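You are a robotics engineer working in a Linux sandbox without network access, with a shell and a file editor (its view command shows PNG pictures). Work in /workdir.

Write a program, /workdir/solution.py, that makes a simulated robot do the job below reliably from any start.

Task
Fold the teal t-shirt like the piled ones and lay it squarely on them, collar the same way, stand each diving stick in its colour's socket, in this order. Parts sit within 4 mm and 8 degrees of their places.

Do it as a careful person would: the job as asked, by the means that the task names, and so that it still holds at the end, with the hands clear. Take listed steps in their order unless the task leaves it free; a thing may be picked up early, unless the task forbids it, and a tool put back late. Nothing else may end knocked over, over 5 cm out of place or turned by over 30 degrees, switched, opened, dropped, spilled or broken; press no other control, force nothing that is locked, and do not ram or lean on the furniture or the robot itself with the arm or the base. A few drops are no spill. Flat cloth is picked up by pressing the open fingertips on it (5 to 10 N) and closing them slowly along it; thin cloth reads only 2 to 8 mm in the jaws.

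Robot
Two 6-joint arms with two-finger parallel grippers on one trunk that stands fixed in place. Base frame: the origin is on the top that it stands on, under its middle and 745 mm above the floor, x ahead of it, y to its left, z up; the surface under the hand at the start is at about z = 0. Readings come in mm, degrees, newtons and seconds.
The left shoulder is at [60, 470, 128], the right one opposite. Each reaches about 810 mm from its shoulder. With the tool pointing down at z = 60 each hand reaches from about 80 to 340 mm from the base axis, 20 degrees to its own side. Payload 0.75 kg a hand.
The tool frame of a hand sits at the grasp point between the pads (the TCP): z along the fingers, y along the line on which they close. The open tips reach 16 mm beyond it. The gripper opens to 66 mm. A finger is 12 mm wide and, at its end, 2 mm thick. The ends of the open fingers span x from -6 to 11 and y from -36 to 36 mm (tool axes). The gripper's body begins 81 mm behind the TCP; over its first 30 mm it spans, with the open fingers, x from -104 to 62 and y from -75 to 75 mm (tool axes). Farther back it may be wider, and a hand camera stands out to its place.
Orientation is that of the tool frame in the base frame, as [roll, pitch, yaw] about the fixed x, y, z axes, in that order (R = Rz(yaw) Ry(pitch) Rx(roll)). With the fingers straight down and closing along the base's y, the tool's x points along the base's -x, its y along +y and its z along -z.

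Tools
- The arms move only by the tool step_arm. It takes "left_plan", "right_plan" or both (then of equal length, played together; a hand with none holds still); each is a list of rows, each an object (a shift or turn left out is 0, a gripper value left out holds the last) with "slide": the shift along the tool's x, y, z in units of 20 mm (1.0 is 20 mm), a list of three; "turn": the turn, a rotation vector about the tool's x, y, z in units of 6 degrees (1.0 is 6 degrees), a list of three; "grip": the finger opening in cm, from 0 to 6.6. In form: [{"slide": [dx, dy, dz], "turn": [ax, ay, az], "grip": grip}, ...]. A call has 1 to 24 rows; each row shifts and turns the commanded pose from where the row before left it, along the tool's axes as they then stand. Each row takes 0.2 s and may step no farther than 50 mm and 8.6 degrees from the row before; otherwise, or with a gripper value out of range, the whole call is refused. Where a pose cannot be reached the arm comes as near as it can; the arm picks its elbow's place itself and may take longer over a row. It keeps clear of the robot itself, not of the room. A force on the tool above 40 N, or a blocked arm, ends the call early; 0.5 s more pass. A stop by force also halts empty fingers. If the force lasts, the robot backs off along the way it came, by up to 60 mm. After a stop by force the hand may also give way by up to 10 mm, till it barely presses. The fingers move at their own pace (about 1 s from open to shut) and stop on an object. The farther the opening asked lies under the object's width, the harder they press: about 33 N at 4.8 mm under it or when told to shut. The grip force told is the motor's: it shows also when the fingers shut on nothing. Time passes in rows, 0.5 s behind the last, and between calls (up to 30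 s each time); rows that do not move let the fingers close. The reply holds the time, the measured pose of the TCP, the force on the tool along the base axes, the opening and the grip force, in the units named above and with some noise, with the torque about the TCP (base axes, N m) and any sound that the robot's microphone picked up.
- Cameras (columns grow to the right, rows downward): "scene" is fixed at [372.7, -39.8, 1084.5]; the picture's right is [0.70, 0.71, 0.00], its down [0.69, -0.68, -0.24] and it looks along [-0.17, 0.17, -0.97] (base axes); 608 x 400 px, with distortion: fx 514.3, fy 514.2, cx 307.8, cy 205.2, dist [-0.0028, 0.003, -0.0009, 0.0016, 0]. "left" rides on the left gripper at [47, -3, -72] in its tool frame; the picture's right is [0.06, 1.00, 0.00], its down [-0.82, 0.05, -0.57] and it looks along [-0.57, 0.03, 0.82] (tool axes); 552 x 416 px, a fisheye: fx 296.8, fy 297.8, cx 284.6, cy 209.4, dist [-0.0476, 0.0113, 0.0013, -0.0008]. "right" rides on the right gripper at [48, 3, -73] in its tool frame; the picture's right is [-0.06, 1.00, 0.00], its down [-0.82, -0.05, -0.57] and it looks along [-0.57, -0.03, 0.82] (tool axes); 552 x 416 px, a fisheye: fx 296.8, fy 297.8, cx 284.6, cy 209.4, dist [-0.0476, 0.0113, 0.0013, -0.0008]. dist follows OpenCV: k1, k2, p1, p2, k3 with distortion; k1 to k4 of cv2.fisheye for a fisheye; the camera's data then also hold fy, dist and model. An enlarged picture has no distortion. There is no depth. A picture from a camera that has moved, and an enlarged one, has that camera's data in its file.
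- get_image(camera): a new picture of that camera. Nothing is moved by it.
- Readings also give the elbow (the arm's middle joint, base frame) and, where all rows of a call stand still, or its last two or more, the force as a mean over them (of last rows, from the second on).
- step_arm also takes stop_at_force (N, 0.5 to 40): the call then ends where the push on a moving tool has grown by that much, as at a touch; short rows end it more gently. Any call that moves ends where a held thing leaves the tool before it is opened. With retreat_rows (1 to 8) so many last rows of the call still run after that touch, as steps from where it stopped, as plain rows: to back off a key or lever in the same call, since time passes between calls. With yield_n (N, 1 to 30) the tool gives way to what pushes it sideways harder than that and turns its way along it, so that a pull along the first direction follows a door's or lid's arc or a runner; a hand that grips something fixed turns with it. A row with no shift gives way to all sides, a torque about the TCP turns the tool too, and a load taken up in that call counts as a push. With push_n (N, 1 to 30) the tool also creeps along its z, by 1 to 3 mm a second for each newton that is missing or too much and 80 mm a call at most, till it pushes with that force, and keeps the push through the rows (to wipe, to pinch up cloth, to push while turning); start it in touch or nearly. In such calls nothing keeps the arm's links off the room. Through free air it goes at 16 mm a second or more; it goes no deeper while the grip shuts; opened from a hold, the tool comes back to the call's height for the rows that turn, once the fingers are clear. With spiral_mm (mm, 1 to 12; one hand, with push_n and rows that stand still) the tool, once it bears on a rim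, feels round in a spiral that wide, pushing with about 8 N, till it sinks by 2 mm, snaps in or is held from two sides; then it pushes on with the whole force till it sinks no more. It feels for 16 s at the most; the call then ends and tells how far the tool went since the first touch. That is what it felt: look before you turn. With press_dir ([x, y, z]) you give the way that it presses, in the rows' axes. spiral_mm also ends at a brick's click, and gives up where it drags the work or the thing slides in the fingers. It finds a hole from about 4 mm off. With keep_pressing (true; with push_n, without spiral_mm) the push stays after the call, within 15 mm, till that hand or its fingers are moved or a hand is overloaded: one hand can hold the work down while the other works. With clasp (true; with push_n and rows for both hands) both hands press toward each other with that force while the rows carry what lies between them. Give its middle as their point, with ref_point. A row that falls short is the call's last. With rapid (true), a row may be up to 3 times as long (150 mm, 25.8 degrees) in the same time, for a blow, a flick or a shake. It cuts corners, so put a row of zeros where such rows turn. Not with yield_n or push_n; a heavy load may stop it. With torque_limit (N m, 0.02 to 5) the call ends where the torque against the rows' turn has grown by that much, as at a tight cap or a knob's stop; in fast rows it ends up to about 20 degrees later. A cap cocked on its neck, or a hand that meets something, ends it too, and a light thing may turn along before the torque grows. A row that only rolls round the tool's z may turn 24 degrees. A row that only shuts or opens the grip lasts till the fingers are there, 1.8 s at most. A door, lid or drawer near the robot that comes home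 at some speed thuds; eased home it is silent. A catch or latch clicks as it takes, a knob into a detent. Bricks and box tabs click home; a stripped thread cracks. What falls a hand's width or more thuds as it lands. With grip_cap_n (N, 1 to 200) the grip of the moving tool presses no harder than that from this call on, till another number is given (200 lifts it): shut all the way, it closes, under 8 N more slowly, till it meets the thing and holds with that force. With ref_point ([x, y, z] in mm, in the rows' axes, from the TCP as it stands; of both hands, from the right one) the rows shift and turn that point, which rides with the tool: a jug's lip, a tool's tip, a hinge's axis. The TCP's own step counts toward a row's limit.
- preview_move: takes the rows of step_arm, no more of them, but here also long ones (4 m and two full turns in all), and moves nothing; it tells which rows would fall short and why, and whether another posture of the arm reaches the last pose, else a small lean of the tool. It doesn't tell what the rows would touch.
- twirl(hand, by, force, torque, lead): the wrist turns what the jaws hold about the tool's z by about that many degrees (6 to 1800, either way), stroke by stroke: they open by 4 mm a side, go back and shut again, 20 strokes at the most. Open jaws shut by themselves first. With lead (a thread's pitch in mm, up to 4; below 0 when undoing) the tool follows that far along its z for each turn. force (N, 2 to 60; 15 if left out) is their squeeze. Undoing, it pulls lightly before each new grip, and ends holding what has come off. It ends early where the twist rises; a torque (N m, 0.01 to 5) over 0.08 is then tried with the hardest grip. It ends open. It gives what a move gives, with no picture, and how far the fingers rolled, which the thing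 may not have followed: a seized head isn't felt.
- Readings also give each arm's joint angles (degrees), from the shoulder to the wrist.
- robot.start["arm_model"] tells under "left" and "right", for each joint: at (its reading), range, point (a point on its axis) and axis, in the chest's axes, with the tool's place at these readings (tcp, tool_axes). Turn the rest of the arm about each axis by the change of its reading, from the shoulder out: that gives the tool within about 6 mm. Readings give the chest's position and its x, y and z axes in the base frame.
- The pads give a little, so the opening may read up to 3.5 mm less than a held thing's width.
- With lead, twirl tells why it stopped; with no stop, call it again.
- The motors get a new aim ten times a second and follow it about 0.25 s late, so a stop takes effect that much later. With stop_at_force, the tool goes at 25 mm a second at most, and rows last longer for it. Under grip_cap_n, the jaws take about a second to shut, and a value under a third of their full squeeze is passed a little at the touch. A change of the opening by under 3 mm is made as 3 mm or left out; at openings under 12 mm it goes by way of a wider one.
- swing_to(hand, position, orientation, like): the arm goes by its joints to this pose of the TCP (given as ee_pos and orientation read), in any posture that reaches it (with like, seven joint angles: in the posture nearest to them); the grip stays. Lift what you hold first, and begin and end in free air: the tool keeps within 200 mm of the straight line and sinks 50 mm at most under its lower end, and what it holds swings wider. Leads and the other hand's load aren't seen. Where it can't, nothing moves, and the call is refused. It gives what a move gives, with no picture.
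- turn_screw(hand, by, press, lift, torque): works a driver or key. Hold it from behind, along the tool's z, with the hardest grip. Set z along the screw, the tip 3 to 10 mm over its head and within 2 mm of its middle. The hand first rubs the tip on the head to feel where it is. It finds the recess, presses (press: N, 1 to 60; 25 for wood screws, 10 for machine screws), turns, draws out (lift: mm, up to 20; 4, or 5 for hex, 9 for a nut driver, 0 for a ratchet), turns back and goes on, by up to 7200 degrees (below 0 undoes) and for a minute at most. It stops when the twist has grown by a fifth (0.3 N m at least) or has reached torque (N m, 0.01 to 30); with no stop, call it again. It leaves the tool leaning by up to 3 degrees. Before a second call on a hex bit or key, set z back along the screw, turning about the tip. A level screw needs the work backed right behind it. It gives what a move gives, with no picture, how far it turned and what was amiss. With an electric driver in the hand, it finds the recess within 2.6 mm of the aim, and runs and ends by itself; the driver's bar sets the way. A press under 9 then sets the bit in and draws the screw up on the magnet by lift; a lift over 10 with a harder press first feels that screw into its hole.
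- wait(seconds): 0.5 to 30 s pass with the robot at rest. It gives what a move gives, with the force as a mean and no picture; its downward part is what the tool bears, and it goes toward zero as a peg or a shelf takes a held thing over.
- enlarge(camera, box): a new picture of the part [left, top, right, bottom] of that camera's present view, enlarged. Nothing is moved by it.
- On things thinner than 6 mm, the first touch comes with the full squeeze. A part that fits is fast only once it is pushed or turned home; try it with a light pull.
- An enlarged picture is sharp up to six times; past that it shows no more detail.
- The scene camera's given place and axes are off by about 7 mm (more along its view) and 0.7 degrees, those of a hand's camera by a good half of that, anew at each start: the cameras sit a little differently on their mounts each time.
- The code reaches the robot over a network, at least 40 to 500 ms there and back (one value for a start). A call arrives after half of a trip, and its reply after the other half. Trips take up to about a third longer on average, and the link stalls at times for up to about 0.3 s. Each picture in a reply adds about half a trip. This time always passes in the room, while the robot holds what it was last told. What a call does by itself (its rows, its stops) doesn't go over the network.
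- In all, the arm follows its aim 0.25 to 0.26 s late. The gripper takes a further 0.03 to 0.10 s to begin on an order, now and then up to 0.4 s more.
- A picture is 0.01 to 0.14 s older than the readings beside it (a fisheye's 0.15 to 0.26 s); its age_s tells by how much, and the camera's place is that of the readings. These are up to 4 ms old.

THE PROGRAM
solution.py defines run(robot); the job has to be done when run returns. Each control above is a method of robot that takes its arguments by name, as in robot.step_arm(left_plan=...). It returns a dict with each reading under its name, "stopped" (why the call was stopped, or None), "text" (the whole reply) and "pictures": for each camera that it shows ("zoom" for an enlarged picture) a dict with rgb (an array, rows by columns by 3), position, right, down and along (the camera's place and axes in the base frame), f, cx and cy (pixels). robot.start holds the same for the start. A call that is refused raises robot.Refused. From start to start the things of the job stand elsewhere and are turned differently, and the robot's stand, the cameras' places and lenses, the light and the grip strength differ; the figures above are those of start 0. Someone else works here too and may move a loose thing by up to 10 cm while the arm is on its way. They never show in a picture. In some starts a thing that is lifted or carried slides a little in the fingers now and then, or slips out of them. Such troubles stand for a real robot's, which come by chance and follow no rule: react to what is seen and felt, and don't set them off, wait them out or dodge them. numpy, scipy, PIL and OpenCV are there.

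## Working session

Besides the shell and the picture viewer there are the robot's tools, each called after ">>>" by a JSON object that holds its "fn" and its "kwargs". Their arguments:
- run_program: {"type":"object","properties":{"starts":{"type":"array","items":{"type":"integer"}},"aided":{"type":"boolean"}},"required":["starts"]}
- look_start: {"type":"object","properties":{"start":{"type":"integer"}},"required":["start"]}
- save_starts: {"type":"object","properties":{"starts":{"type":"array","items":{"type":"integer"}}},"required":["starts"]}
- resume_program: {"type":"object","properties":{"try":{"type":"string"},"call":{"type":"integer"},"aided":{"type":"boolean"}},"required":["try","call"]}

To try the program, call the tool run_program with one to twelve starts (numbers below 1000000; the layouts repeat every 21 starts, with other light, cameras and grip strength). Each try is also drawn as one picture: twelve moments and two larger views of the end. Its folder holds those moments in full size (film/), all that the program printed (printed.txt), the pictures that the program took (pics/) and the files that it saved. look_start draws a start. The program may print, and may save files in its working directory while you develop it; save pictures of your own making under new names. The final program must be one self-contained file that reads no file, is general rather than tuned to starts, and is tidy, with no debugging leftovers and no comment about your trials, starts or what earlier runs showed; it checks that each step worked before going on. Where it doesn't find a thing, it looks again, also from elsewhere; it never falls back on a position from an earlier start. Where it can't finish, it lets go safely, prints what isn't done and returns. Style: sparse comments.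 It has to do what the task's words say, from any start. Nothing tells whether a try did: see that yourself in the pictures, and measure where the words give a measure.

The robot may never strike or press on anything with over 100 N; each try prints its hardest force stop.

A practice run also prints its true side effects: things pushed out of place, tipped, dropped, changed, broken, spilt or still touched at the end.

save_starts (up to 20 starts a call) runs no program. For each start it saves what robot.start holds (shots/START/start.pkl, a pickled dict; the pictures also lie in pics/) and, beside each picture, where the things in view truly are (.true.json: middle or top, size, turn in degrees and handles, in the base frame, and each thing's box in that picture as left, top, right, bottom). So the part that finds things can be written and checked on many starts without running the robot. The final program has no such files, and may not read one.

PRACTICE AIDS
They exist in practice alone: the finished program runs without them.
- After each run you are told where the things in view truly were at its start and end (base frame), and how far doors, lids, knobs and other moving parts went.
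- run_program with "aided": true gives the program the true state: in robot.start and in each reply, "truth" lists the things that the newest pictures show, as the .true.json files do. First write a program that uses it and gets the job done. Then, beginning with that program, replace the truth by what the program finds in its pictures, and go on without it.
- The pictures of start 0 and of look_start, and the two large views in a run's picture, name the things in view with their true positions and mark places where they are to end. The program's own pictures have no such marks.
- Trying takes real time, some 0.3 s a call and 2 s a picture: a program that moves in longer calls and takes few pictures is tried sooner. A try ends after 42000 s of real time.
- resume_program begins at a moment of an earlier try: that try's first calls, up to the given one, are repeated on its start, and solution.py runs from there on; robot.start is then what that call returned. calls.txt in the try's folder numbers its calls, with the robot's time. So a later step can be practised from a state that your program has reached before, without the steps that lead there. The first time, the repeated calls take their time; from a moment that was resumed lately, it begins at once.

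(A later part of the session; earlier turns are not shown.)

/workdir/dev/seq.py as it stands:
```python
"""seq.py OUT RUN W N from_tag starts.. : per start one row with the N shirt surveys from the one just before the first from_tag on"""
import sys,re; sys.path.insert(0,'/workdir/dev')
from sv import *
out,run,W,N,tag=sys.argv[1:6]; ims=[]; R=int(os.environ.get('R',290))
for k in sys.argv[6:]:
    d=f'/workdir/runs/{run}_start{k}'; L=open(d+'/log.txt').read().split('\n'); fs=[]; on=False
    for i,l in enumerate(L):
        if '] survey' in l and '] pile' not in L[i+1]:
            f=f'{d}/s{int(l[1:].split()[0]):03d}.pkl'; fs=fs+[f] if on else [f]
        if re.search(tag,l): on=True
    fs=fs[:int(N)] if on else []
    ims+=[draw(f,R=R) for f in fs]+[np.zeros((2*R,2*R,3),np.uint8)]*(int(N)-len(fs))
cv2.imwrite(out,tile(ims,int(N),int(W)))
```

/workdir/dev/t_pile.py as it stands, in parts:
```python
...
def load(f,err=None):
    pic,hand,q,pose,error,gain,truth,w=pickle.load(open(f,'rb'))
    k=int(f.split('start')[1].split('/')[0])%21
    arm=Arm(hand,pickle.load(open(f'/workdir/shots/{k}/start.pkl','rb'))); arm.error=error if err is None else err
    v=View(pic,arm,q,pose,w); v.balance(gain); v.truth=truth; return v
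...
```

View /tmp/a.png

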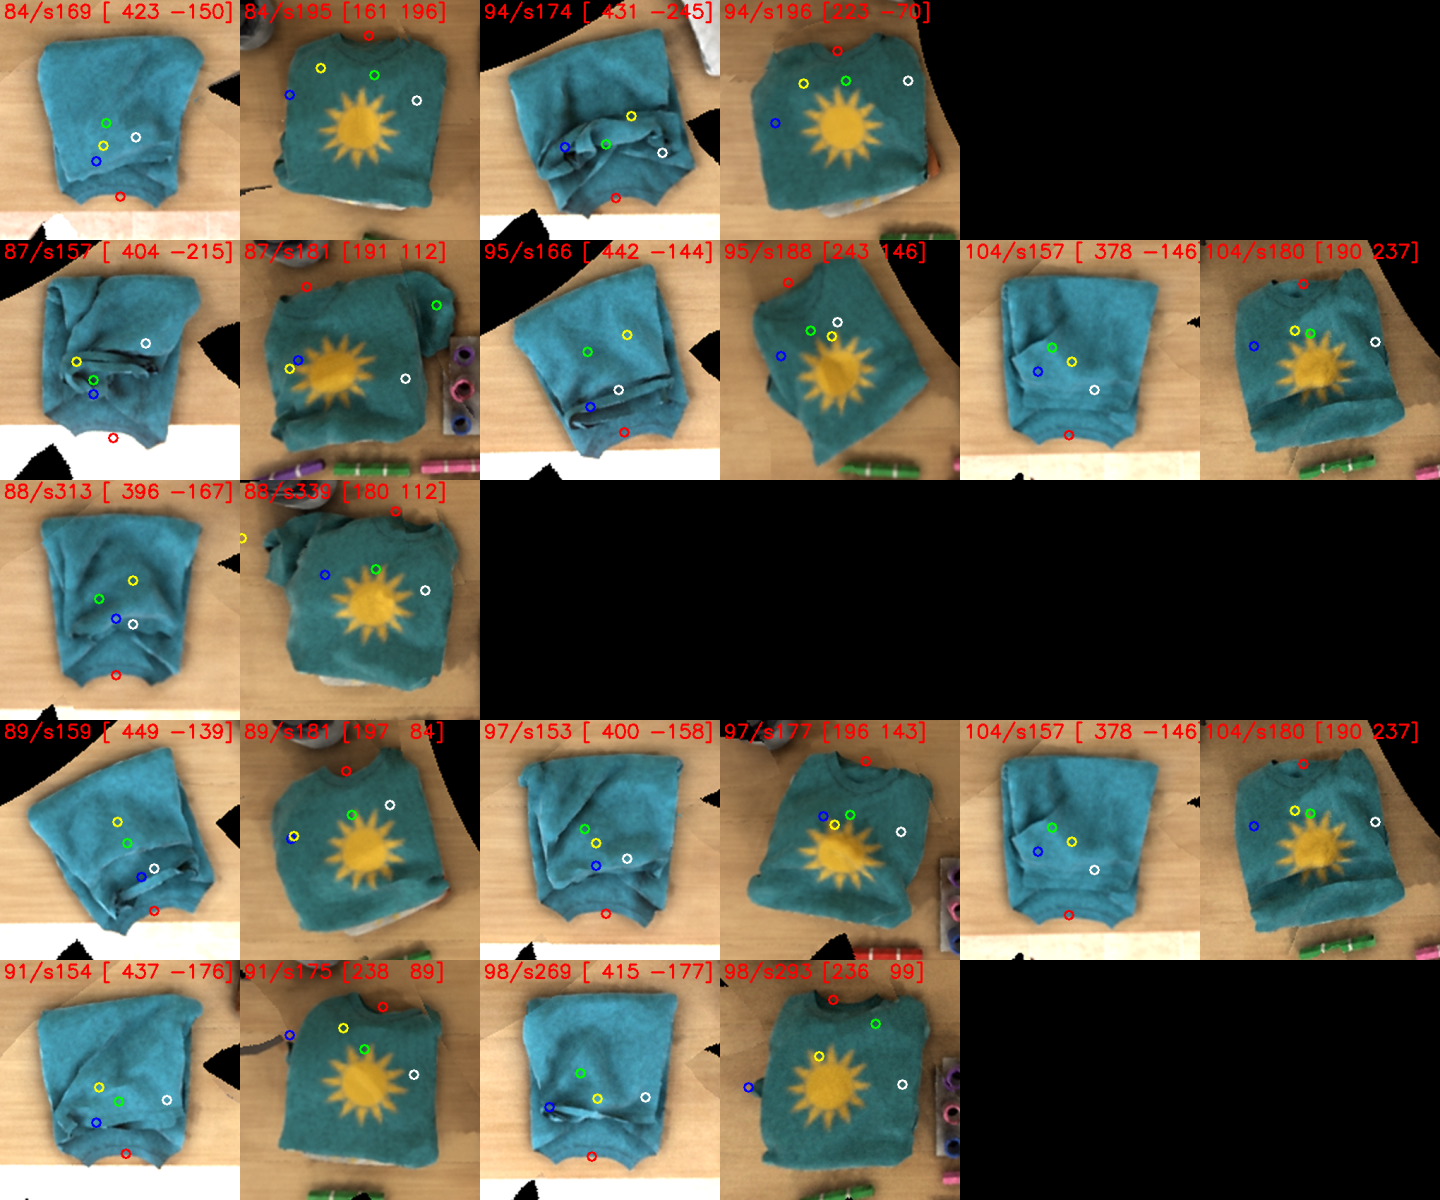

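```bash
cd /workdir/dev; R=330 python seq.py /tmp/a.png 016 240 8 'DRAW OUT' 108 116 117 122 118; cd ../runs; for k in 108 116 117; do echo == $k; grep -E "DRAW OUT|DIAGONAL|HEM|FETCH|collar|body|UPSET|STOP|TROUBLE|lane" 016_start$k/log.txt | head -22 | cut -c1-190; done
```

```text
== 108
[45 t=81.8 r=251] lane [110.0, -200.0] 0.0 edge 506.0 [102, 16, -18, -9, 106, 45, -23, 52, 58, 45]
[45 t=81.8 r=252] DRAW OUT [271.3, -330.0] 163.9 lead None collar 3.5329037 [0, 0]
[48 t=88.7 r=267] UPSET the shirt has been moved
[54 t=96.0 r=288] DRAW OUT [222.4, -281.9] 149.2 lead None collar 3.452183 [0, 0]
[67 t=122.8 r=777] DIAGONAL [373.8, -153.9] [276.3, -588.4] 396.6
[86 t=155.9 r=1244] collar None 7.0021133 square 38.0 area 90044.0
[86 t=155.9 r=1244] HEM [106.5, -244.7] [263.7, -446.0] 255.4 half 128.0
[109 t=202.5 r=1938] collar None 5.5354605 square -1.4 area 121176.0
[109 t=202.5 r=1938] HEM [116.5, -42.3] [109.4, -331.4] 289.2 half 133.6
[132 t=242.1 r=2662] collar None 5.3945193 square -3.1 area 123196.0
[132 t=242.1 r=2662] HEM [128.5, -48.2] [112.7, -343.1] 295.3 half 136.6
[155 t=283.5 r=3491] collar None 6.169922 square 1.4 area 120272.0
[155 t=283.5 r=3491] DRAW OUT [434.8, -360.8] -54.3 lead None collar 4.0002913 [0, 0]
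[167 t=306.6 r=3877] DIAGONAL [358.3, -144.8] [342.2, -585.8] 402.5
[186 t=339.4 r=4410] collar None 7.273887 square 38.2 area 92580.0
[186 t=339.4 r=4410] TROUBLE dev time
[269 t=471.4 r=4921] STOP l:[189, 260, 100] F[0, 2, 2] w17.5 g33.3 stopped in row 4 (left hand): it sank and bears again, or is held from two sides; the commanded pose is now the measured on
[291 t=509.9 r=5061] STOP l:[285, 309, 104] F[-1, 0, 0] w17.5 g33.1 stopped in row 4 (left hand): it sank and bears again, or is held from two sides; the commanded pose is now the measured o
== 116
[45 t=74.4 r=247] lane [110.0, -170.0] 0.0 edge 576.0 [170, 40, 38, 61, 176, 37, 126, 74, 33, 45]
[45 t=74.4 r=248] DRAW OUT [483.6, -247.2] -48.5 lead None collar 3.3381639 [0, 0]
[57 t=97.4 r=651] DIAGONAL [402.3, -114.0] [360.1, -553.3] 406.2
[76 t=130.7 r=1048] collar None 4.7763586 square 38.4 area 86408.0
[76 t=130.7 r=1048] HEM [108.1, -181.7] [287.2, -408.0] 288.6 half 133.3
[96 t=170.8 r=1878] UPSET the shirt slipped out of the fingers
[103 t=179.2 r=1900] DRAW OUT [491.6, -3.4] 50.9 lead [500.6, -30.2] collar 3.736885 [0, 1]
[115 t=201.1 r=2404] DIAGONAL [400.9, -112.0] [371.0, -516.3] 371.4
[132 t=231.8 r=2967] DRAW OUT [289.0, -404.0] -95.3 lead [282.5, -408.0] collar 3.5779972 [0, 0]
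[144 t=255.7 r=3424] DIAGONAL [391.0, -105.3] [444.3, -545.0] 404.1
[163 t=288.6 r=3943] collar None inf square 7.6 area 86548.0
[163 t=288.6 r=3943] TROUBLE dev time
[173 t=307.2 r=3997] STOP l:[417, 417, 142] F[0, 0, 2] w0.0 g16.8 stopped in row 4 (left hand): the held thing left the tool; the commanded pose is now the measured one
== 117
[45 t=80.7 r=283] lane [170.0, -320.0] 18.0 edge 568.0 [-21, 3, 12, -5, 53, -12, -1, 48, 102, 63]
[45 t=80.7 r=284] DRAW OUT [340.5, -473.0] -70.7 lead None collar 3.71801 [0, 0]
[59 t=107.8 r=737] DIAGONAL [433.3, -96.0] [334.7, -529.3] 405.1
[78 t=142.7 r=1246] collar None 5.619271 square 55.4 area 80476.0
[78 t=142.7 r=1246] FETCH [31.3, -182.0] [80.3, -147.3]
[94 t=169.7 r=1556] collar None inf square 46.2 area 74852.0
[94 t=169.7 r=1556] FETCH [56.0, -152.3] [107.1, -120.9]
[109 t=194.9 r=1969] collar None inf square 44.1 area 73520.0
[109 t=194.9 r=1969] FETCH [44.7, -156.0] [96.3, -125.5]
[125 t=216.6 r=2354] collar None inf square 43.6 area 72868.0
[125 t=216.6 r=2354] FETCH [52.0, -159.9] [102.2, -127.1]
[141 t=242.6 r=2861] DRAW OUT [342.9, 79.1] 49.2 lead [333.0, 78.7] collar 3.6980412 [0, 0]
[155 t=268.2 r=3371] DIAGONAL [415.8, -89.9] [225.1, -510.0] 415.0
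[174 t=307.2 r=4080] collar None 7.2494354 square 47.1 area 70640.0
[174 t=307.2 r=4080] TROUBLE dev time
```

View /tmp/a.png

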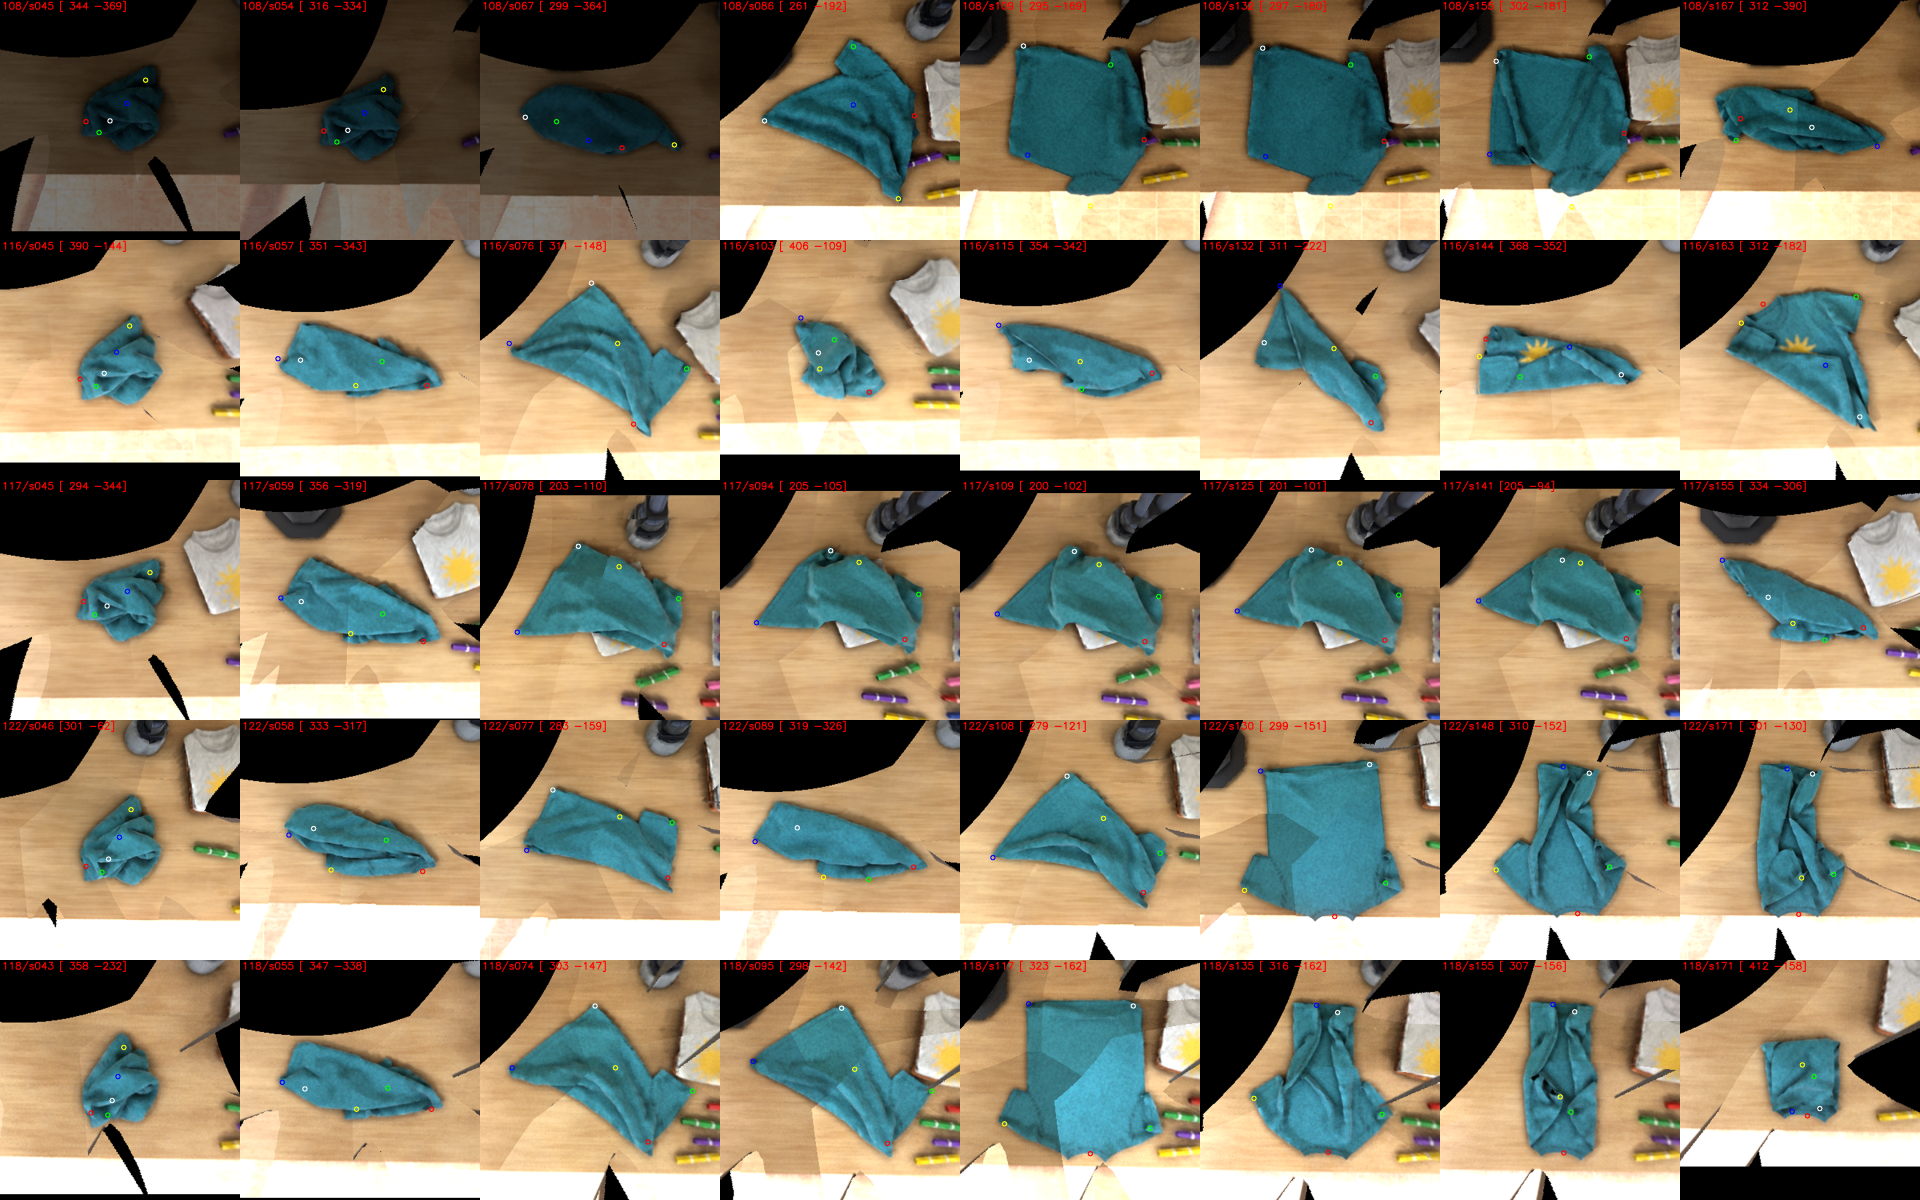

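```bash
cd /workdir/dev/src; cat c_sight.py
```

```text
# ---------------------------------------------------------------- seeing the shirts

DESK = Grid((-100, -780), (660, 460), 2.0)
PILE_LENGTH, PILE_WIDTH, PILE_TOP = 229.0, 189.0, 42.0
NECKLINE = (0, 20, 35, 49, 60, 150), (0, 2, 8, 17, 8, -36)
NECK_DEPTH, NECK_POINT = 17.0, 49.0


def mosaic(views, grid, z):
    """Top view pieced together from the steepest sight of each spot, and where there is one."""
    rgb, best = np.zeros((*grid.shape, 3), np.float32), np.full(grid.shape, 0.55)
    for view in views:
        part, seen = view.top(grid, z)
        eye = view.pose()[0]
        steep = seen * (eye[2] - z) / np.hypot(norm(grid.xy - eye[:2], axis=2), eye[2] - z)
        better = steep > best
        rgb[better], best[better] = part[better], steep[better]
    return rgb, best > 0.55


def even(outline, step=2.0):
    """A closed outline, smoothed, counter-clockwise and with evenly spaced points."""
    ring = sum(np.roll(outline, i, 0) for i in (-1, 0, 1)) / 3
    if cv2.contourArea(ring.astype(np.float32), oriented=True) < 0:
        ring = ring[::-1]
    ring = np.vstack([ring, ring[:1]])
    run = np.r_[0, np.cumsum(norm(np.diff(ring, axis=0), axis=1))]
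    return np.column_stack([np.interp(np.arange(0, run[-1], step), run, ring[:, i]) for i in (0, 1)])


class Blob:
    """A thing's outline in a top view."""

    def __init__(self, outline, rgb, seen):
        self.rgb, self.seen, self.mask, self.outline = rgb, seen, DESK.fill(outline), even(outline)
        self.middle, self.area = DESK.xy[self.mask].mean(0), self.mask.sum() * DESK.step ** 2
        inside = cv2.erode(seen.astype(np.uint8), DESK.disc(10)) > 0
        self.cut = outline[~inside[tuple(DESK.pixels(outline).T[::-1])]]
        inner, outer = (cv2.distanceTransform(m.astype(np.uint8), cv2.DIST_L2, 5) for m in (self.mask, ~self.mask))
        self.depths = (inner - outer) * DESK.step

    def depth(self, p):
        return self.depths[tuple(DESK.pixels(p)[::-1])]

    def farthest(self, way, among=None):
        points = self.outline if among is None else self.outline[among]
        reach = points @ way
        middle = np.median(points[reach > reach.max() - 4], 0)
        return points[np.argmin(norm(points - middle, axis=1))]

    def inset(self, p, depth):
        """The place nearest to p that lies that far inside the outline."""
        places = DESK.xy[self.depths >= min(depth, self.depths.max())]
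        distances = norm(places - p, axis=1)
        return places[distances < distances.min() + 1].mean(0)

    def corners(self, bluntest=0.41, size=60):
        """Outline indices of the convex corners, with the share of a disc that each one fills."""
        disc = DESK.disc(size).astype(np.float32)
        cover = cv2.filter2D(self.mask.astype(np.float32), -1, disc / disc.sum())
        share = cover[tuple(DESK.pixels(self.outline).T[::-1])]
        share = sum(np.roll(share, i) for i in range(-2, 3)) / 5 + np.linspace(0, 1e-4, len(share))
        least = np.min([np.roll(share, i) for i in range(-17, 18) if i], 0)
        return [(i, share[i]) for i in np.flatnonzero((share < least) & (share < bluntest))]

    def stretch(self, i, j):
        """The outline from index i on to index j."""
        return np.roll(self.outline, -i, 0)[:(j - i) % len(self.outline) + 1]


def survey(rig, hand, spots, select, z, others=()):
    """Pictures from above until the thing that select() picks is seen whole; None if it is nowhere."""
    views, spots, others, blob = [], list(spots), list(others), None
    for _ in range(10):
        views += [v for v in (look_at(rig, hand, at(spot, z), 400) for spot in spots) if v is not None]
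        blob = select(views, *mosaic(views, DESK, z))
        if blob is not None and len(blob.cut) > 2 and len(views) < 7:
            spots = [blob.cut[np.argmin(norm(blob.cut - blob.cut.mean(0), axis=1))] + [7 * len(views), 0]]
        elif blob is None and others:
            spots = [others.pop(0)]
        else:
            break
    if blob is not None:
        blob.views, blob.height = views, z
        pickle.dump((np.clip(blob.rgb, 0, 255).astype(np.uint8), blob.outline, rig.truth.get('teal t-shirt'), z), open(f's{rig.calls:03d}.pkl', 'wb'))  #D
        rig.log('survey', hand, len(views), 'area', round(blob.area), 'cut', len(blob.cut))  #D
    return blob


def pick_shirt(views, rgb, seen):
    mask = tidy(coloured(rgb, "teal") & seen, DESK, 6, 10)
    blobs = [Blob(o, rgb, seen) for o in DESK.outlines(mask)[:4] if len(o) > 100]
    dark = [b for b in blobs if np.median(rgb[b.mask].max(1)) < 190 and b.middle[0] < 580 and b.area > 2500]
    return dark[0] if dark else None


def revised(shirt, view, z):
    """The shirt's outline brought up to date with a close view of a part of it."""
    rgb, seen = view.top(DESK, z)
    eye, teal = view.pose()[0], coloured(rgb, "teal")
    seen &= (norm(DESK.xy - eye[:2], axis=2) < 2.2 * (eye[2] - z)) & (teal | (rgb.max(2) > 70))
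    outlines = DESK.outlines(tidy(np.where(seen, teal, shirt.mask), DESK, 6, 10))
    return Blob(outlines[0], rgb, seen) if outlines else shirt


def find_peak(shirt):
    """The corner to lift a heap by: a sharp one that stands apart from the others, as the neck's points do."""
    corners = [(shirt.outline[i], share) for i, share in shirt.corners()]

    def merit(corner):
        apart = min([norm(p - corner[0]) for p, _ in corners if p is not corner[0]] + [130])
        return apart / 1200 + norm(corner[0] - shirt.middle) / 1500 - corner[1]

    find_peak.merits = sorted(round(merit(c), 3) for c in corners)[::-1]  #D
    return max(corners, key=merit)[0] if corners else shirt.farthest(vec(1, -1))


def find_hem(shirt, lane, right_corner=None):
    """The hem's left and right corner: the ends of a long straight edge on the near side."""
    best, hem = np.inf, None
    for (i, first), (j, second) in itertools.permutations(shirt.corners(), 2):
        edge = shirt.stretch(i, j)
        chord = edge[-1] - edge[0]
        bend = np.abs((edge - edge[0]) @ left_of(unit(chord))).max()
        skew = abs(wrap(heading(chord) + 90 - lane.angle))
        expected = right_corner is None or norm(edge[-1] - right_corner) < 90
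        if expected and 215 < norm(chord) < 335 and bend < 50 and skew < 60 and shirt.area > 60000:
            cost = (lane.local(edge[[0, -1]])[:, 0].mean() / 60 + (first + second) * 6 + bend / 30 + skew / 40
                    + abs(norm(chord) - 295) / 40)
            if cost < best:
                best, hem = cost, (edge[0], edge[-1])
    return hem


def find_collar(shirt, span, limit, near=None, radius=0.0, turn=0.0):
    """Frame between the neck's two points, facing out of the shirt; None if the outline has no such shape.

    The neckline and the shoulders are matched as far as span to either side, anywhere or close to the frame near.
    """
    w = np.r_[2:62:4, 66:span:8]
    shape = np.tile(np.interp(w, *NECKLINE), 2) + 1j * np.r_[w, -w]
    ring = shirt.outline @ (1, 1j)
    outward = np.angle((np.roll(ring, -25) - np.roll(ring, 25)) / 1j, deg=True)
    i, twist, out = np.mgrid[:len(ring), -12:13:2, -3:4:3].reshape(3, -1)
    angles = outward[i] + twist
    ways = np.exp(1j * np.radians(angles))
    middles = ring[i] + ways * out
    allowed = np.ones(len(i), bool) if near is None else (
        (abs(middles + ways * NECK_DEPTH - complex(*near.origin)) < radius) & (abs(wrap(angles - near.angle)) < turn))
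    points = (middles[allowed, None] + ways[allowed, None] * shape - complex(*DESK.low)) / DESK.step
    costs = np.minimum(np.abs(map_coordinates(shirt.depths, [points.real, points.imag], order=1, cval=8)), 8).mean(1)
    find_collar.best = costs.min(initial=np.inf)  #D
    if costs.min(initial=np.inf) > limit:
        return None
    best = np.flatnonzero(allowed)[costs.argmin()]
    origin = middles[best] + ways[best] * NECK_DEPTH
    return Frame((origin.real, origin.imag), angles[best])


def sun_print(rgb, seen):
    return tidy(coloured(rgb, "yellow") & seen, DESK, 30, 1)


def face_up(shirt):
    return (coloured(shirt.rgb, "yellow") & (shirt.depths > 12)).sum() * DESK.step ** 2 > 1500


def pick_pile(views, rgb, seen):
    """The pale blob round a yellow print."""
    _, saturation, value = cv2.cvtColor(rgb, cv2.COLOR_RGB2HSV).transpose(2, 0, 1)
    for sun in DESK.outlines(sun_print(rgb, seen))[:3]:
        middle, _, length, width, _ = measure(sun)
        radius = norm(DESK.xy - middle, axis=2)
        about = seen & (radius > 55) & (radius < 110) & ~coloured(rgb, "teal")
        if not 45 < width < length + 1 < 100 or about.sum() < 3000:
            continue
        white, wood = np.percentile(saturation[about], 25), np.median(saturation[seen & (radius > 150)])
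        pale = seen & (saturation < (white + wood) / 2) & (value > 0.55 * np.median(value[about]))
        mask = tidy(tidy((pale & (radius < 215)) | (radius < 46), DESK, 4, 16), DESK, 30, 1)
        for outline in DESK.outlines(mask):
            if white < wood - 0.1 and DESK.fill(outline)[radius < 3].all():
                blob = Blob(outline, rgb, seen)
                blob.print = middle
                return blob
    return None


def squared(outline, angle):
    """Frame at the middle of the near edge of the rectangle that fits an outline, and its length and width."""
    def sides(a):
        s, w = Frame((0, 0), a).local(outline).T
        return np.percentile(s, [6, 90]), np.percentile(w, [10, 90]), s, w

    def misfit(a):
        (near, far), (right, left), s, w = sides(a)
        return np.minimum(np.abs([s - near, s - far, w - right, w - left]).min(0), 8).mean()

    angle = min(angle + np.arange(-30, 30, 0.5), key=misfit)
    (near, far), (right, left), _, _ = sides(angle)
    return Frame(Frame((0, 0), angle).place(near, (right + left) / 2), angle), far - near, left - right


def find_pile(rig, spot=vec(220, 80)):
    """The pile's frame: it starts in the middle of the collar edge and runs toward the fold."""
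    for _ in range(4):
        blob = survey(rig, "left", [spot], pick_pile, PILE_TOP - 10, [(220, -60), (200, 220), (350, 80), (250, -220)])
        if blob is None:
            break
        frame, length, width = squared(blob.outline, heading(blob.print - blob.middle))
        rig.log('pile', frame.place(length / 2, 0), frame.angle, length, width, rig.truth.get('folded white t-shirt'))  #D
        if norm(blob.middle - spot) < 70 and abs(length - PILE_LENGTH) < 40 and abs(width - PILE_WIDTH) < 30:
            return Frame(frame.place(length + 5 - PILE_LENGTH, 0), frame.angle)
        spot = blob.middle + (0, 0 if norm(blob.middle - spot) > 30 else 45)
    raise Trouble("the pile was not found")


def table_edge(views):
    """How far ahead the table ends."""
    strip = Grid((420, -620), (660, -20), 2.0)
    rgb, seen = mosaic(views, strip, 0)
    steps = norm(rgb[4:] - rgb[:-4], axis=2) * (seen[4:] & seen[:-4])
    strength = np.minimum(steps, 60).sum(1) / np.maximum((seen[4:] & seen[:-4]).sum(1), 40)
    return strip.xy[np.argmax(strength) + 2, 0, 0] if strength.max() > 22 else 600.0
```

```bash
cd /workdir/runs; sed -n 1,60p 016_start108/log.txt | cut -c1-200 | grep -v TRUE | head -40; ls 016_start108/v0[2-6]*.pkl | xargs -n1 basename | tr '\n' ' '; python - <<'E'
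import pickle,glob
for f in sorted(glob.glob('/workdir/runs/016_start108/v0[0-9]*.pkl'))[:32]:
    d=pickle.load(open(f,'rb')); print(f[-8:],d[1],d[5].round(2),d[0]['rgb'].mean().round())
E
```

```text
[0 t=0.0 r=0] {'trail': 40, 'comb': 35, 'low': 8, 'first': (100, 40), 'line': (72, 70), 'ahead': (25, 0), 'half': 1, 'over': 42}
[35 t=50.7 r=187] calibrated {'left': 59, 'right': 45} [1.3, 0.9, -0.3, -3.4, 1.8, -0.0, 2.3, -0.3, -1.9, -0.2, 0.2, 0.1] [0.4, 0.3, -0.1, -1.1, 1.7, -1.3, -1.4, 0.1, 1.3, 0.2, 0.4, 0.3] res 0.5
[35 t=50.7 r=187]   mark errors [[-6, 1, 2], [-7, 1, 2], [-7, 1, 1], [-6, 2, 3], [-6, 2, 7], [-7, 1, 5], [-9, 1, 0], [-7, 2, 0], [-7, 1, 0], [-7, 1, 0], [-9, 1, 0], [-10, 1, 0]]
[40 t=75.4 r=234] survey left 2 area 36684 cut 0
[40 t=75.4 r=234] pile [207.6, 83.3] 4.2 211.6 176.2 {'name': 'folded white t-shirt', 'centre': [212.0, 83.0, 31.0], 'size': [189.0, 229.0, 21.0], 'yaw': 94.0, 'tilt': 0, 'foot_top_z': [21.0, 42.0]}
[45 t=81.8 r=251] survey right 2 area 20748 cut 0
[45 t=81.8 r=251] lane [110.0, -200.0] 0.0 edge 506.0 [102, 16, -18, -9, 106, 45, -23, 52, 58, 45]
[45 t=81.8 r=251] bed [360.0, -160.0] 80.0 [58, 139, 64, 87, 96, 41, 46, 40]
[45 t=81.8 r=252] slant [260.0, -425.0] 60.0 [74, 67, 107, 128, 134, 99, 50, 28, 50, 40, 38, 37]
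[45 t=81.8 r=252] DRAW OUT [271.3, -330.0] 163.9 lead None collar 3.5329037 [0, 0]
[47 t=87.2 r=264]   hover right edge off 38.756596 shift [-27.0, 22.0]
[48 t=88.7 r=267] UPSET the shirt has been moved
[54 t=96.0 r=288] survey right 3 area 30432 cut 0
[54 t=96.0 r=288] DRAW OUT [222.4, -281.9] 149.2 lead None collar 3.452183 [0, 0]
[56 t=100.5 r=299]   hover right edge off 23.968998 shift [-58.0, 48.0]
[57 t=102.0 r=311]    want right [222.0, -282.0, 2.0] at [227.6, -282.2, 7.0]
[58 t=104.7 r=378] shut r:[220, -283, -1] F[0, -1, 0] w4.9 g11.1 
[58 t=104.7 r=378]    nudged right [288.8, -563.8, 500.0] [298.1, -567.6, 500.0] 0.0
[60 t=111.6 r=613] carried r:[313, -577, 487] F[0, -2, -5] w3.4 g33.0 
[61 t=115.6 r=724] carried r:[370, -164, 18] F[-7, -8, 0] w3.4 g32.6 
[67 t=122.8 r=777] survey right 2 area 49624 cut 0
[67 t=122.8 r=777] DIAGONAL [373.8, -153.9] [276.3, -588.4] 396.6
[67 t=122.8 r=777]   plan left cost 13.3 far 715 dips [50, 46, 46, 51, 56, 62, 62, 62, 68, 68, 68, 68, 68, 68, 68, 62, 56] trail -20
[67 t=122.8 r=777]   plan right cost 5.2 far 236 dips [90, 90, 90, 90, 90, 90, 90, 90, 90, 90, 90, 90, 90, 90, 80, 80, 80] trail 0
[69 t=126.6 r=789]   hover right edge off 2.0 shift [0.0, 0.0]
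[71 t=129.9 r=798]   hover left edge off -9.993799 shift [5.0, 9.0]
[72 t=131.2 r=806]    want left [359.0, -173.0, 7.8] at [359.0, -172.3, 6.8]
[73 t=133.7 r=860] shut l:[355, -181, 2] F[-3, 4, 7] w3.4 g33.3 
[73 t=133.7 r=860]    want right [271.0, -576.0, 2.0] at [272.7, -576.6, 2.7]
[74 t=136.2 r=932] shut r:[273, -576, 1] F[3, -2, 10] w5.3 g18.3 
[75 t=140.6 r=1065] carried l:[226, 48, 322] F[6, -16, 11] w3.4 g33.4 r:[33, -295, 332] F[1, -4, -8] w4.6 g33.2 
[76 t=143.6 r=1141] carried l:[463, -81, 34] F[-18, 18, 0] w3.4 g33.2 r:[254, -419, 24] F[-3, -1, 1] w4.6 g32.9 
[77 t=144.5 r=1161]    goal [458.3, -81.5, 25.0] [260.0, -425.0, 25.0] off [0.5, -0.8, 1.8] [-2.0, 0.0, -1.2]
[86 t=155.9 r=1244] survey right 3 area 90044 cut 0
[86 t=155.9 r=1244] collar None 7.0021133 square 38.0 area 90044.0
[86 t=155.9 r=1244] HEM [106.5, -244.7] [263.7, -446.0] 255.4 half 128.0
[86 t=155.9 r=1245]   plan left cost 84.9 far 706 dips [56, 51, 51, 51, 56, 56, 56, 50, 41, 28, 19, 5, -8, -10, -8, 5, 5, 15, 28, 38, 50, 62, 70, 80, 80, 68] trail -20
[86 t=155.9 r=1245]   plan right cost 23.1 far 204 dips [90, 90, 90, 90, 90, 90, 90, 90, 90, 68, 62, 46, 46, 39, 46, 49, 50, 70, 90, 90, 90, 90, 90, 90, 70, 49] trail -40
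[88 t=161.9 r=1263]   hover right edge off 4.0 shift [2.0, -4.0]
[90 t=165.7 r=1274]   hover left edge off 2.0 shift [-3.0, 2.0]
v023.pkl v025.pkl v027.pkl v029.pkl v031.pkl v033.pkl v035.pkl v038.pkl v040.pkl v043.pkl v045.pkl v047.pkl v050.pkl v052.pkl v054.pkl v056.pkl v065.pkl v067.pkl v069.pkl v003.pkl left [1.1  1.07 1.03] 120.0
v005.pkl left [1.22 1.19 1.14] 115.0
v007.pkl left [1.11 1.1  1.05] 116.0
v009.pkl left [1.21 1.19 1.14] 98.0
v011.pkl left [1.24 1.16 1.03] 87.0
v013.pkl left [1.13 1.08 0.97] 101.0
v015.pkl left [1.21 1.15 1.04] 104.0
v017.pkl left [1.22 1.17 1.08] 90.0
v019.pkl left [1.23 1.2  1.14] 71.0
v023.pkl right [1. 1. 1.] 41.0
v025.pkl right [1. 1. 1.] 36.0
v027.pkl right [1. 1. 1.] 39.0
v029.pkl right [1. 1. 1.] 40.0
v031.pkl right [1. 1. 1.] 42.0
v033.pkl right [1. 1. 1.] 41.0
v035.pkl right [1. 1. 1.] 42.0
v038.pkl left [1.23 1.17 1.06] 89.0
v040.pkl left [1.22 1.16 1.05] 87.0
v043.pkl right [1. 1. 1.] 38.0
v045.pkl right [1. 1. 1.] 38.0
v047.pkl right [1. 1. 1.] 25.0
v050.pkl right [1. 1. 1.] 30.0
v052.pkl right [1. 1. 1.] 42.0
v054.pkl right [1. 1. 1.] 45.0
v056.pkl right [1. 1. 1.] 25.0
v065.pkl right [1. 1. 1.] 39.0
v067.pkl right [1. 1. 1.] 42.0
v069.pkl right [1. 1. 1.] 28.0
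v071.pkl left [1.4  1.36 1.3 ] 77.0
v082.pkl right [2.43 2.42 2.29] 36.0
v084.pkl right [2.43 2.42 2.29] 42.0
v086.pkl right [2.51 2.5  2.38] 32.0
```

```bash
cd /workdir/runs; python - <<'E'
import pickle,glob,numpy as np
for d in sorted(glob.glob('01[356]_start*')):
    g={'left':[],'right':[]}
    for f in sorted(glob.glob(d+'/v*.pkl'))[:60:2]:
        x=pickle.load(open(f,'rb')); g[x[1]].append(x[5])
    print(d[:3],d[9:],*[ (np.median(v,0).round(2).tolist(), int((np.array(v)==1).all(1).sum())) for v in g.values()])
E
ls /workdir/shots | wc -l
```

```text
013 64 ([0.94, 0.9, 0.84], 0) ([1.0, 0.95, 0.89], 0)
013 65 ([1.18, 1.13, 1.07], 0) ([1.09, 1.14, 1.15], 0)
013 66 ([1.18, 1.16, 1.09], 0) ([1.09, 1.1, 1.04], 0)
013 69 ([1.11, 1.07, 1.0], 0) ([1.07, 1.07, 1.0], 0)
013 72 ([1.16, 1.14, 1.08], 0) ([1.08, 1.06, 1.01], 0)
013 73 ([1.09, 1.09, 1.04], 0) ([0.83, 0.81, 0.75], 0)
013 75 ([1.1, 1.12, 1.12], 0) ([1.05, 1.03, 0.98], 0)
013 77 ([1.04, 1.07, 1.12], 0) ([1.19, 1.21, 1.28], 0)
013 79 ([1.09, 1.14, 1.19], 0) ([1.02, 1.05, 1.08], 0)
013 80 ([0.96, 0.94, 0.91], 0) ([1.07, 1.11, 1.13], 0)
013 81 ([1.09, 1.15, 1.13], 0) ([1.28, 1.31, 1.26], 0)
013 82 ([1.04, 1.11, 1.15], 0) ([1.04, 1.08, 1.07], 0)
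015 101 ([1.03, 1.08, 1.09], 0) ([0.98, 1.03, 1.05], 0)
015 104 ([1.21, 1.18, 1.04], 0) ([1.13, 1.14, 1.05], 0)
015 84 ([1.06, 1.05, 1.06], 0) ([1.16, 1.15, 1.1], 0)
015 87 ([1.16, 1.22, 1.13], 0) ([1.05, 1.11, 1.09], 0)
015 88 ([0.92, 0.88, 0.81], 0) ([0.95, 0.92, 0.87], 0)
015 89 ([1.02, 1.03, 0.97], 0) ([1.03, 1.04, 0.98], 0)
015 91 ([0.99, 0.97, 0.96], 0) ([1.15, 1.12, 1.08], 0)
015 94 ([1.09, 1.08, 1.02], 0) ([1.04, 1.03, 1.03], 0)
015 95 ([1.19, 1.25, 1.24], 0) ([1.24, 1.22, 1.19], 0)
015 96 ([1.81, 1.81, 1.77], 0) ([1.02, 1.0, 0.97], 0)
015 97 ([1.15, 1.17, 1.14], 0) ([1.25, 1.16, 1.08], 0)
015 98 ([1.21, 1.23, 1.17], 0) ([0.98, 0.95, 0.91], 0)
016 105 ([1.05, 1.03, 1.02], 0) ([0.98, 0.96, 0.89], 0)
016 108 ([1.23, 1.16, 1.05], 0) ([2.28, 2.19, 1.99], 8)
016 109 ([1.09, 1.29, 1.33], 0) ([1.15, 1.17, 1.24], 0)
016 110 ([1.12, 1.2, 1.13], 0) ([1.12, 1.22, 1.28], 0)
016 112 ([0.97, 0.96, 0.93], 0) ([0.98, 0.93, 0.85], 0)
016 115 ([1.32, 1.36, 1.29], 0) ([1.03, 0.99, 0.9], 0)
016 116 ([1.27, 1.23, 1.2], 0) ([1.0, 1.02, 1.03], 0)
016 117 ([1.07, 1.08, 1.09], 0) ([1.08, 1.08, 1.06], 0)
016 118 ([1.24, 1.18, 1.1], 0) ([1.05, 1.04, 1.02], 0)
016 119 ([1.5, 1.31, 1.19], 0) ([1.22, 1.09, 0.96], 0)
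016 122 ([1.2, 1.23, 1.27], 0) ([1.22, 1.23, 1.25], 0)
016 125 ([0.85, 0.84, 0.82], 0) ([0.91, 0.96, 0.93], 0)
23
```

```bash
cd /workdir/runs; sed -n 1,400p 016_start112/log.txt | grep -v TRUE | grep -E "calib|mark err|STOP|astray|lane|pile|UNLOCK|nudged" | cut -c1-260 | head -24; echo; grep -A14 "HEM" 016_start116/log.txt | head -22 | cut -c1-220;
```

```text
[35 t=43.3 r=194] calibrated {'left': 62, 'right': 16} [1.0, 0.1, 0.1, 0.4, -3.0, -1.3, -0.9, -1.6, 6.0, -0.0, 0.0, 0.1] [-1.3, -0.5, -1.7, 0.6, 1.5, -1.6, -0.2, 0.0, 1.8, -0.2, -0.2, -0.2] res 0.4
[35 t=43.3 r=194]   mark errors [[7, -7, 4], [6, -4, 4], [6, -5, 3], [4, -5, 2], [8, -5, 4], [7, -4, 4], [7, -10, 0], [0, -10, 0], [8, -7, 0], [3, -10, 0], [6, -9, 0], [3, -10, 0]]
[40 t=66.2 r=240] pile [247.9, 71.3] -5.3 211.7 178.1 {'name': 'folded white t-shirt', 'centre': [243.0, 78.0, 31.0], 'size': [189.0, 229.0, 21.0], 'yaw': 86.0, 'tilt': 0, 'foot_top_z': [21.0, 42.0]}
[45 t=71.9 r=255] lane [120.0, -180.0] 0.0 edge 560.0 [121, 26, 27, 35, 150, 12, 11, 43, 36, 55]
[64 t=107.2 r=778] STOP r:[364, -556, 12] F[2, 0, 3] w38.0 g0.2 stopped in row 3 (right hand): the held thing left the tool; the commanded pose is now the measured one
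[104 t=174.5 r=1688] STOP r:[124, -39, 24] F[-1, 0, 1] w26.1 g0.8 stopped in row 2 (right hand): the force on the tool passed its limit at 60 N (the readings are from after the stop); the commanded pose is now the measured one
[123 t=209.9 r=2335] STOP r:[406, -24, 33] F[-8, -11, -2] w26.1 g0.1 stopped in row 2 (right hand): the force on the tool passed its limit at 64 N (the readings are from after the stop); the commanded pose is now the measured one
[169 t=293.1 r=3744] pile [248.0, 70.8] -5.8 212.6 178.2 {'name': 'folded white t-shirt', 'centre': [243.0, 78.0, 31.0], 'size': [189.0, 229.0, 21.0], 'yaw': 86.0, 'tilt': 0, 'foot_top_z': [21.0, 42.0]}
[204 t=357.6 r=4545] STOP l:[405, 386, 144] F[-1, 0, 1] w0.0 g18.2 stopped in row 4 (left hand): the held thing left the tool; the commanded pose is now the measured one
[235 t=401.9 r=4689]    nudged left [531.5, 145.8, 250.0] [531.5, 145.8, 250.0] 8.0
[296 t=491.9 r=4989] STOP l:[461, 263, 135] F[-3, 2, 0] w0.0 g18.1 stopped in row 4 (left hand): the held thing left the tool; the commanded pose is now the measured one
[331 t=541.2 r=5156]    nudged left [516.9, 299.1, 250.0] [516.9, 299.1, 250.0] 16.0

[76 t=130.7 r=1048] HEM [108.1, -181.7] [287.2, -408.0] 288.6 half 133.3
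[76 t=130.7 r=1049]   plan left cost 65.5 far 653 dips [70, 70, 62, 62, 62, 62, 62, 56, 44, 30, 20, 5, -9, -9, 4, 10, 15, 28, 41, 51, 62, 70, 80, 90, 90, 70] trail -20
[76 t=130.7 r=1049]   plan right cost 20.4 far 247 dips [90, 90, 90, 90, 90, 90, 90, 80, 80, 70, 62, 46, 43, 36, 43, 46, 49, 68, 80, 90, 90, 90, 90, 90, 90, 90] trail 0
[78 t=134.5 r=1060]   hover right edge off -2.0 shift [-4.0, 2.0]
[80 t=137.9 r=1068]   hover left edge off -4.3938 shift [2.0, 0.0]
[81 t=139.1 r=1077]    want left [124.0, -180.0, 5.1] at [126.0, -181.2, 11.8]
[82 t=141.8 r=1147] shut l:[131, -183, -3] F[0, -8, 10] w0.0 g17.0 
[82 t=141.8 r=1147]    want right [290.0, -390.0, 2.0] at [291.5, -389.9, 4.3]
[83 t=144.2 r=1214] shut r:[293, -388, 4] F[0, 1, 10] w6.2 g4.2 
[86 t=147.1 r=1310]    want left [130.0, -180.0, 5.1] at [127.7, -178.9, -2.7]
[87 t=150.2 r=1421] shut l:[137, -185, -3] F[0, -10, 9] w1.8 g0.9 
[88 t=151.0 r=1450] shut again l:[137, -185, -3] F[0, -10, 10] w1.8 g0.9 
[90 t=157.4 r=1596] carried l:[600, -29, 422] F[-4, 4, 2] w0.0 g16.4 r:[600, -291, 420] F[-10, -2, -6] w3.3 g20.9 
[96 t=170.8 r=1878] UPSET the shirt slipped out of the fingers
[103 t=179.2 r=1900] survey right 3 area 32728 cut 0
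```

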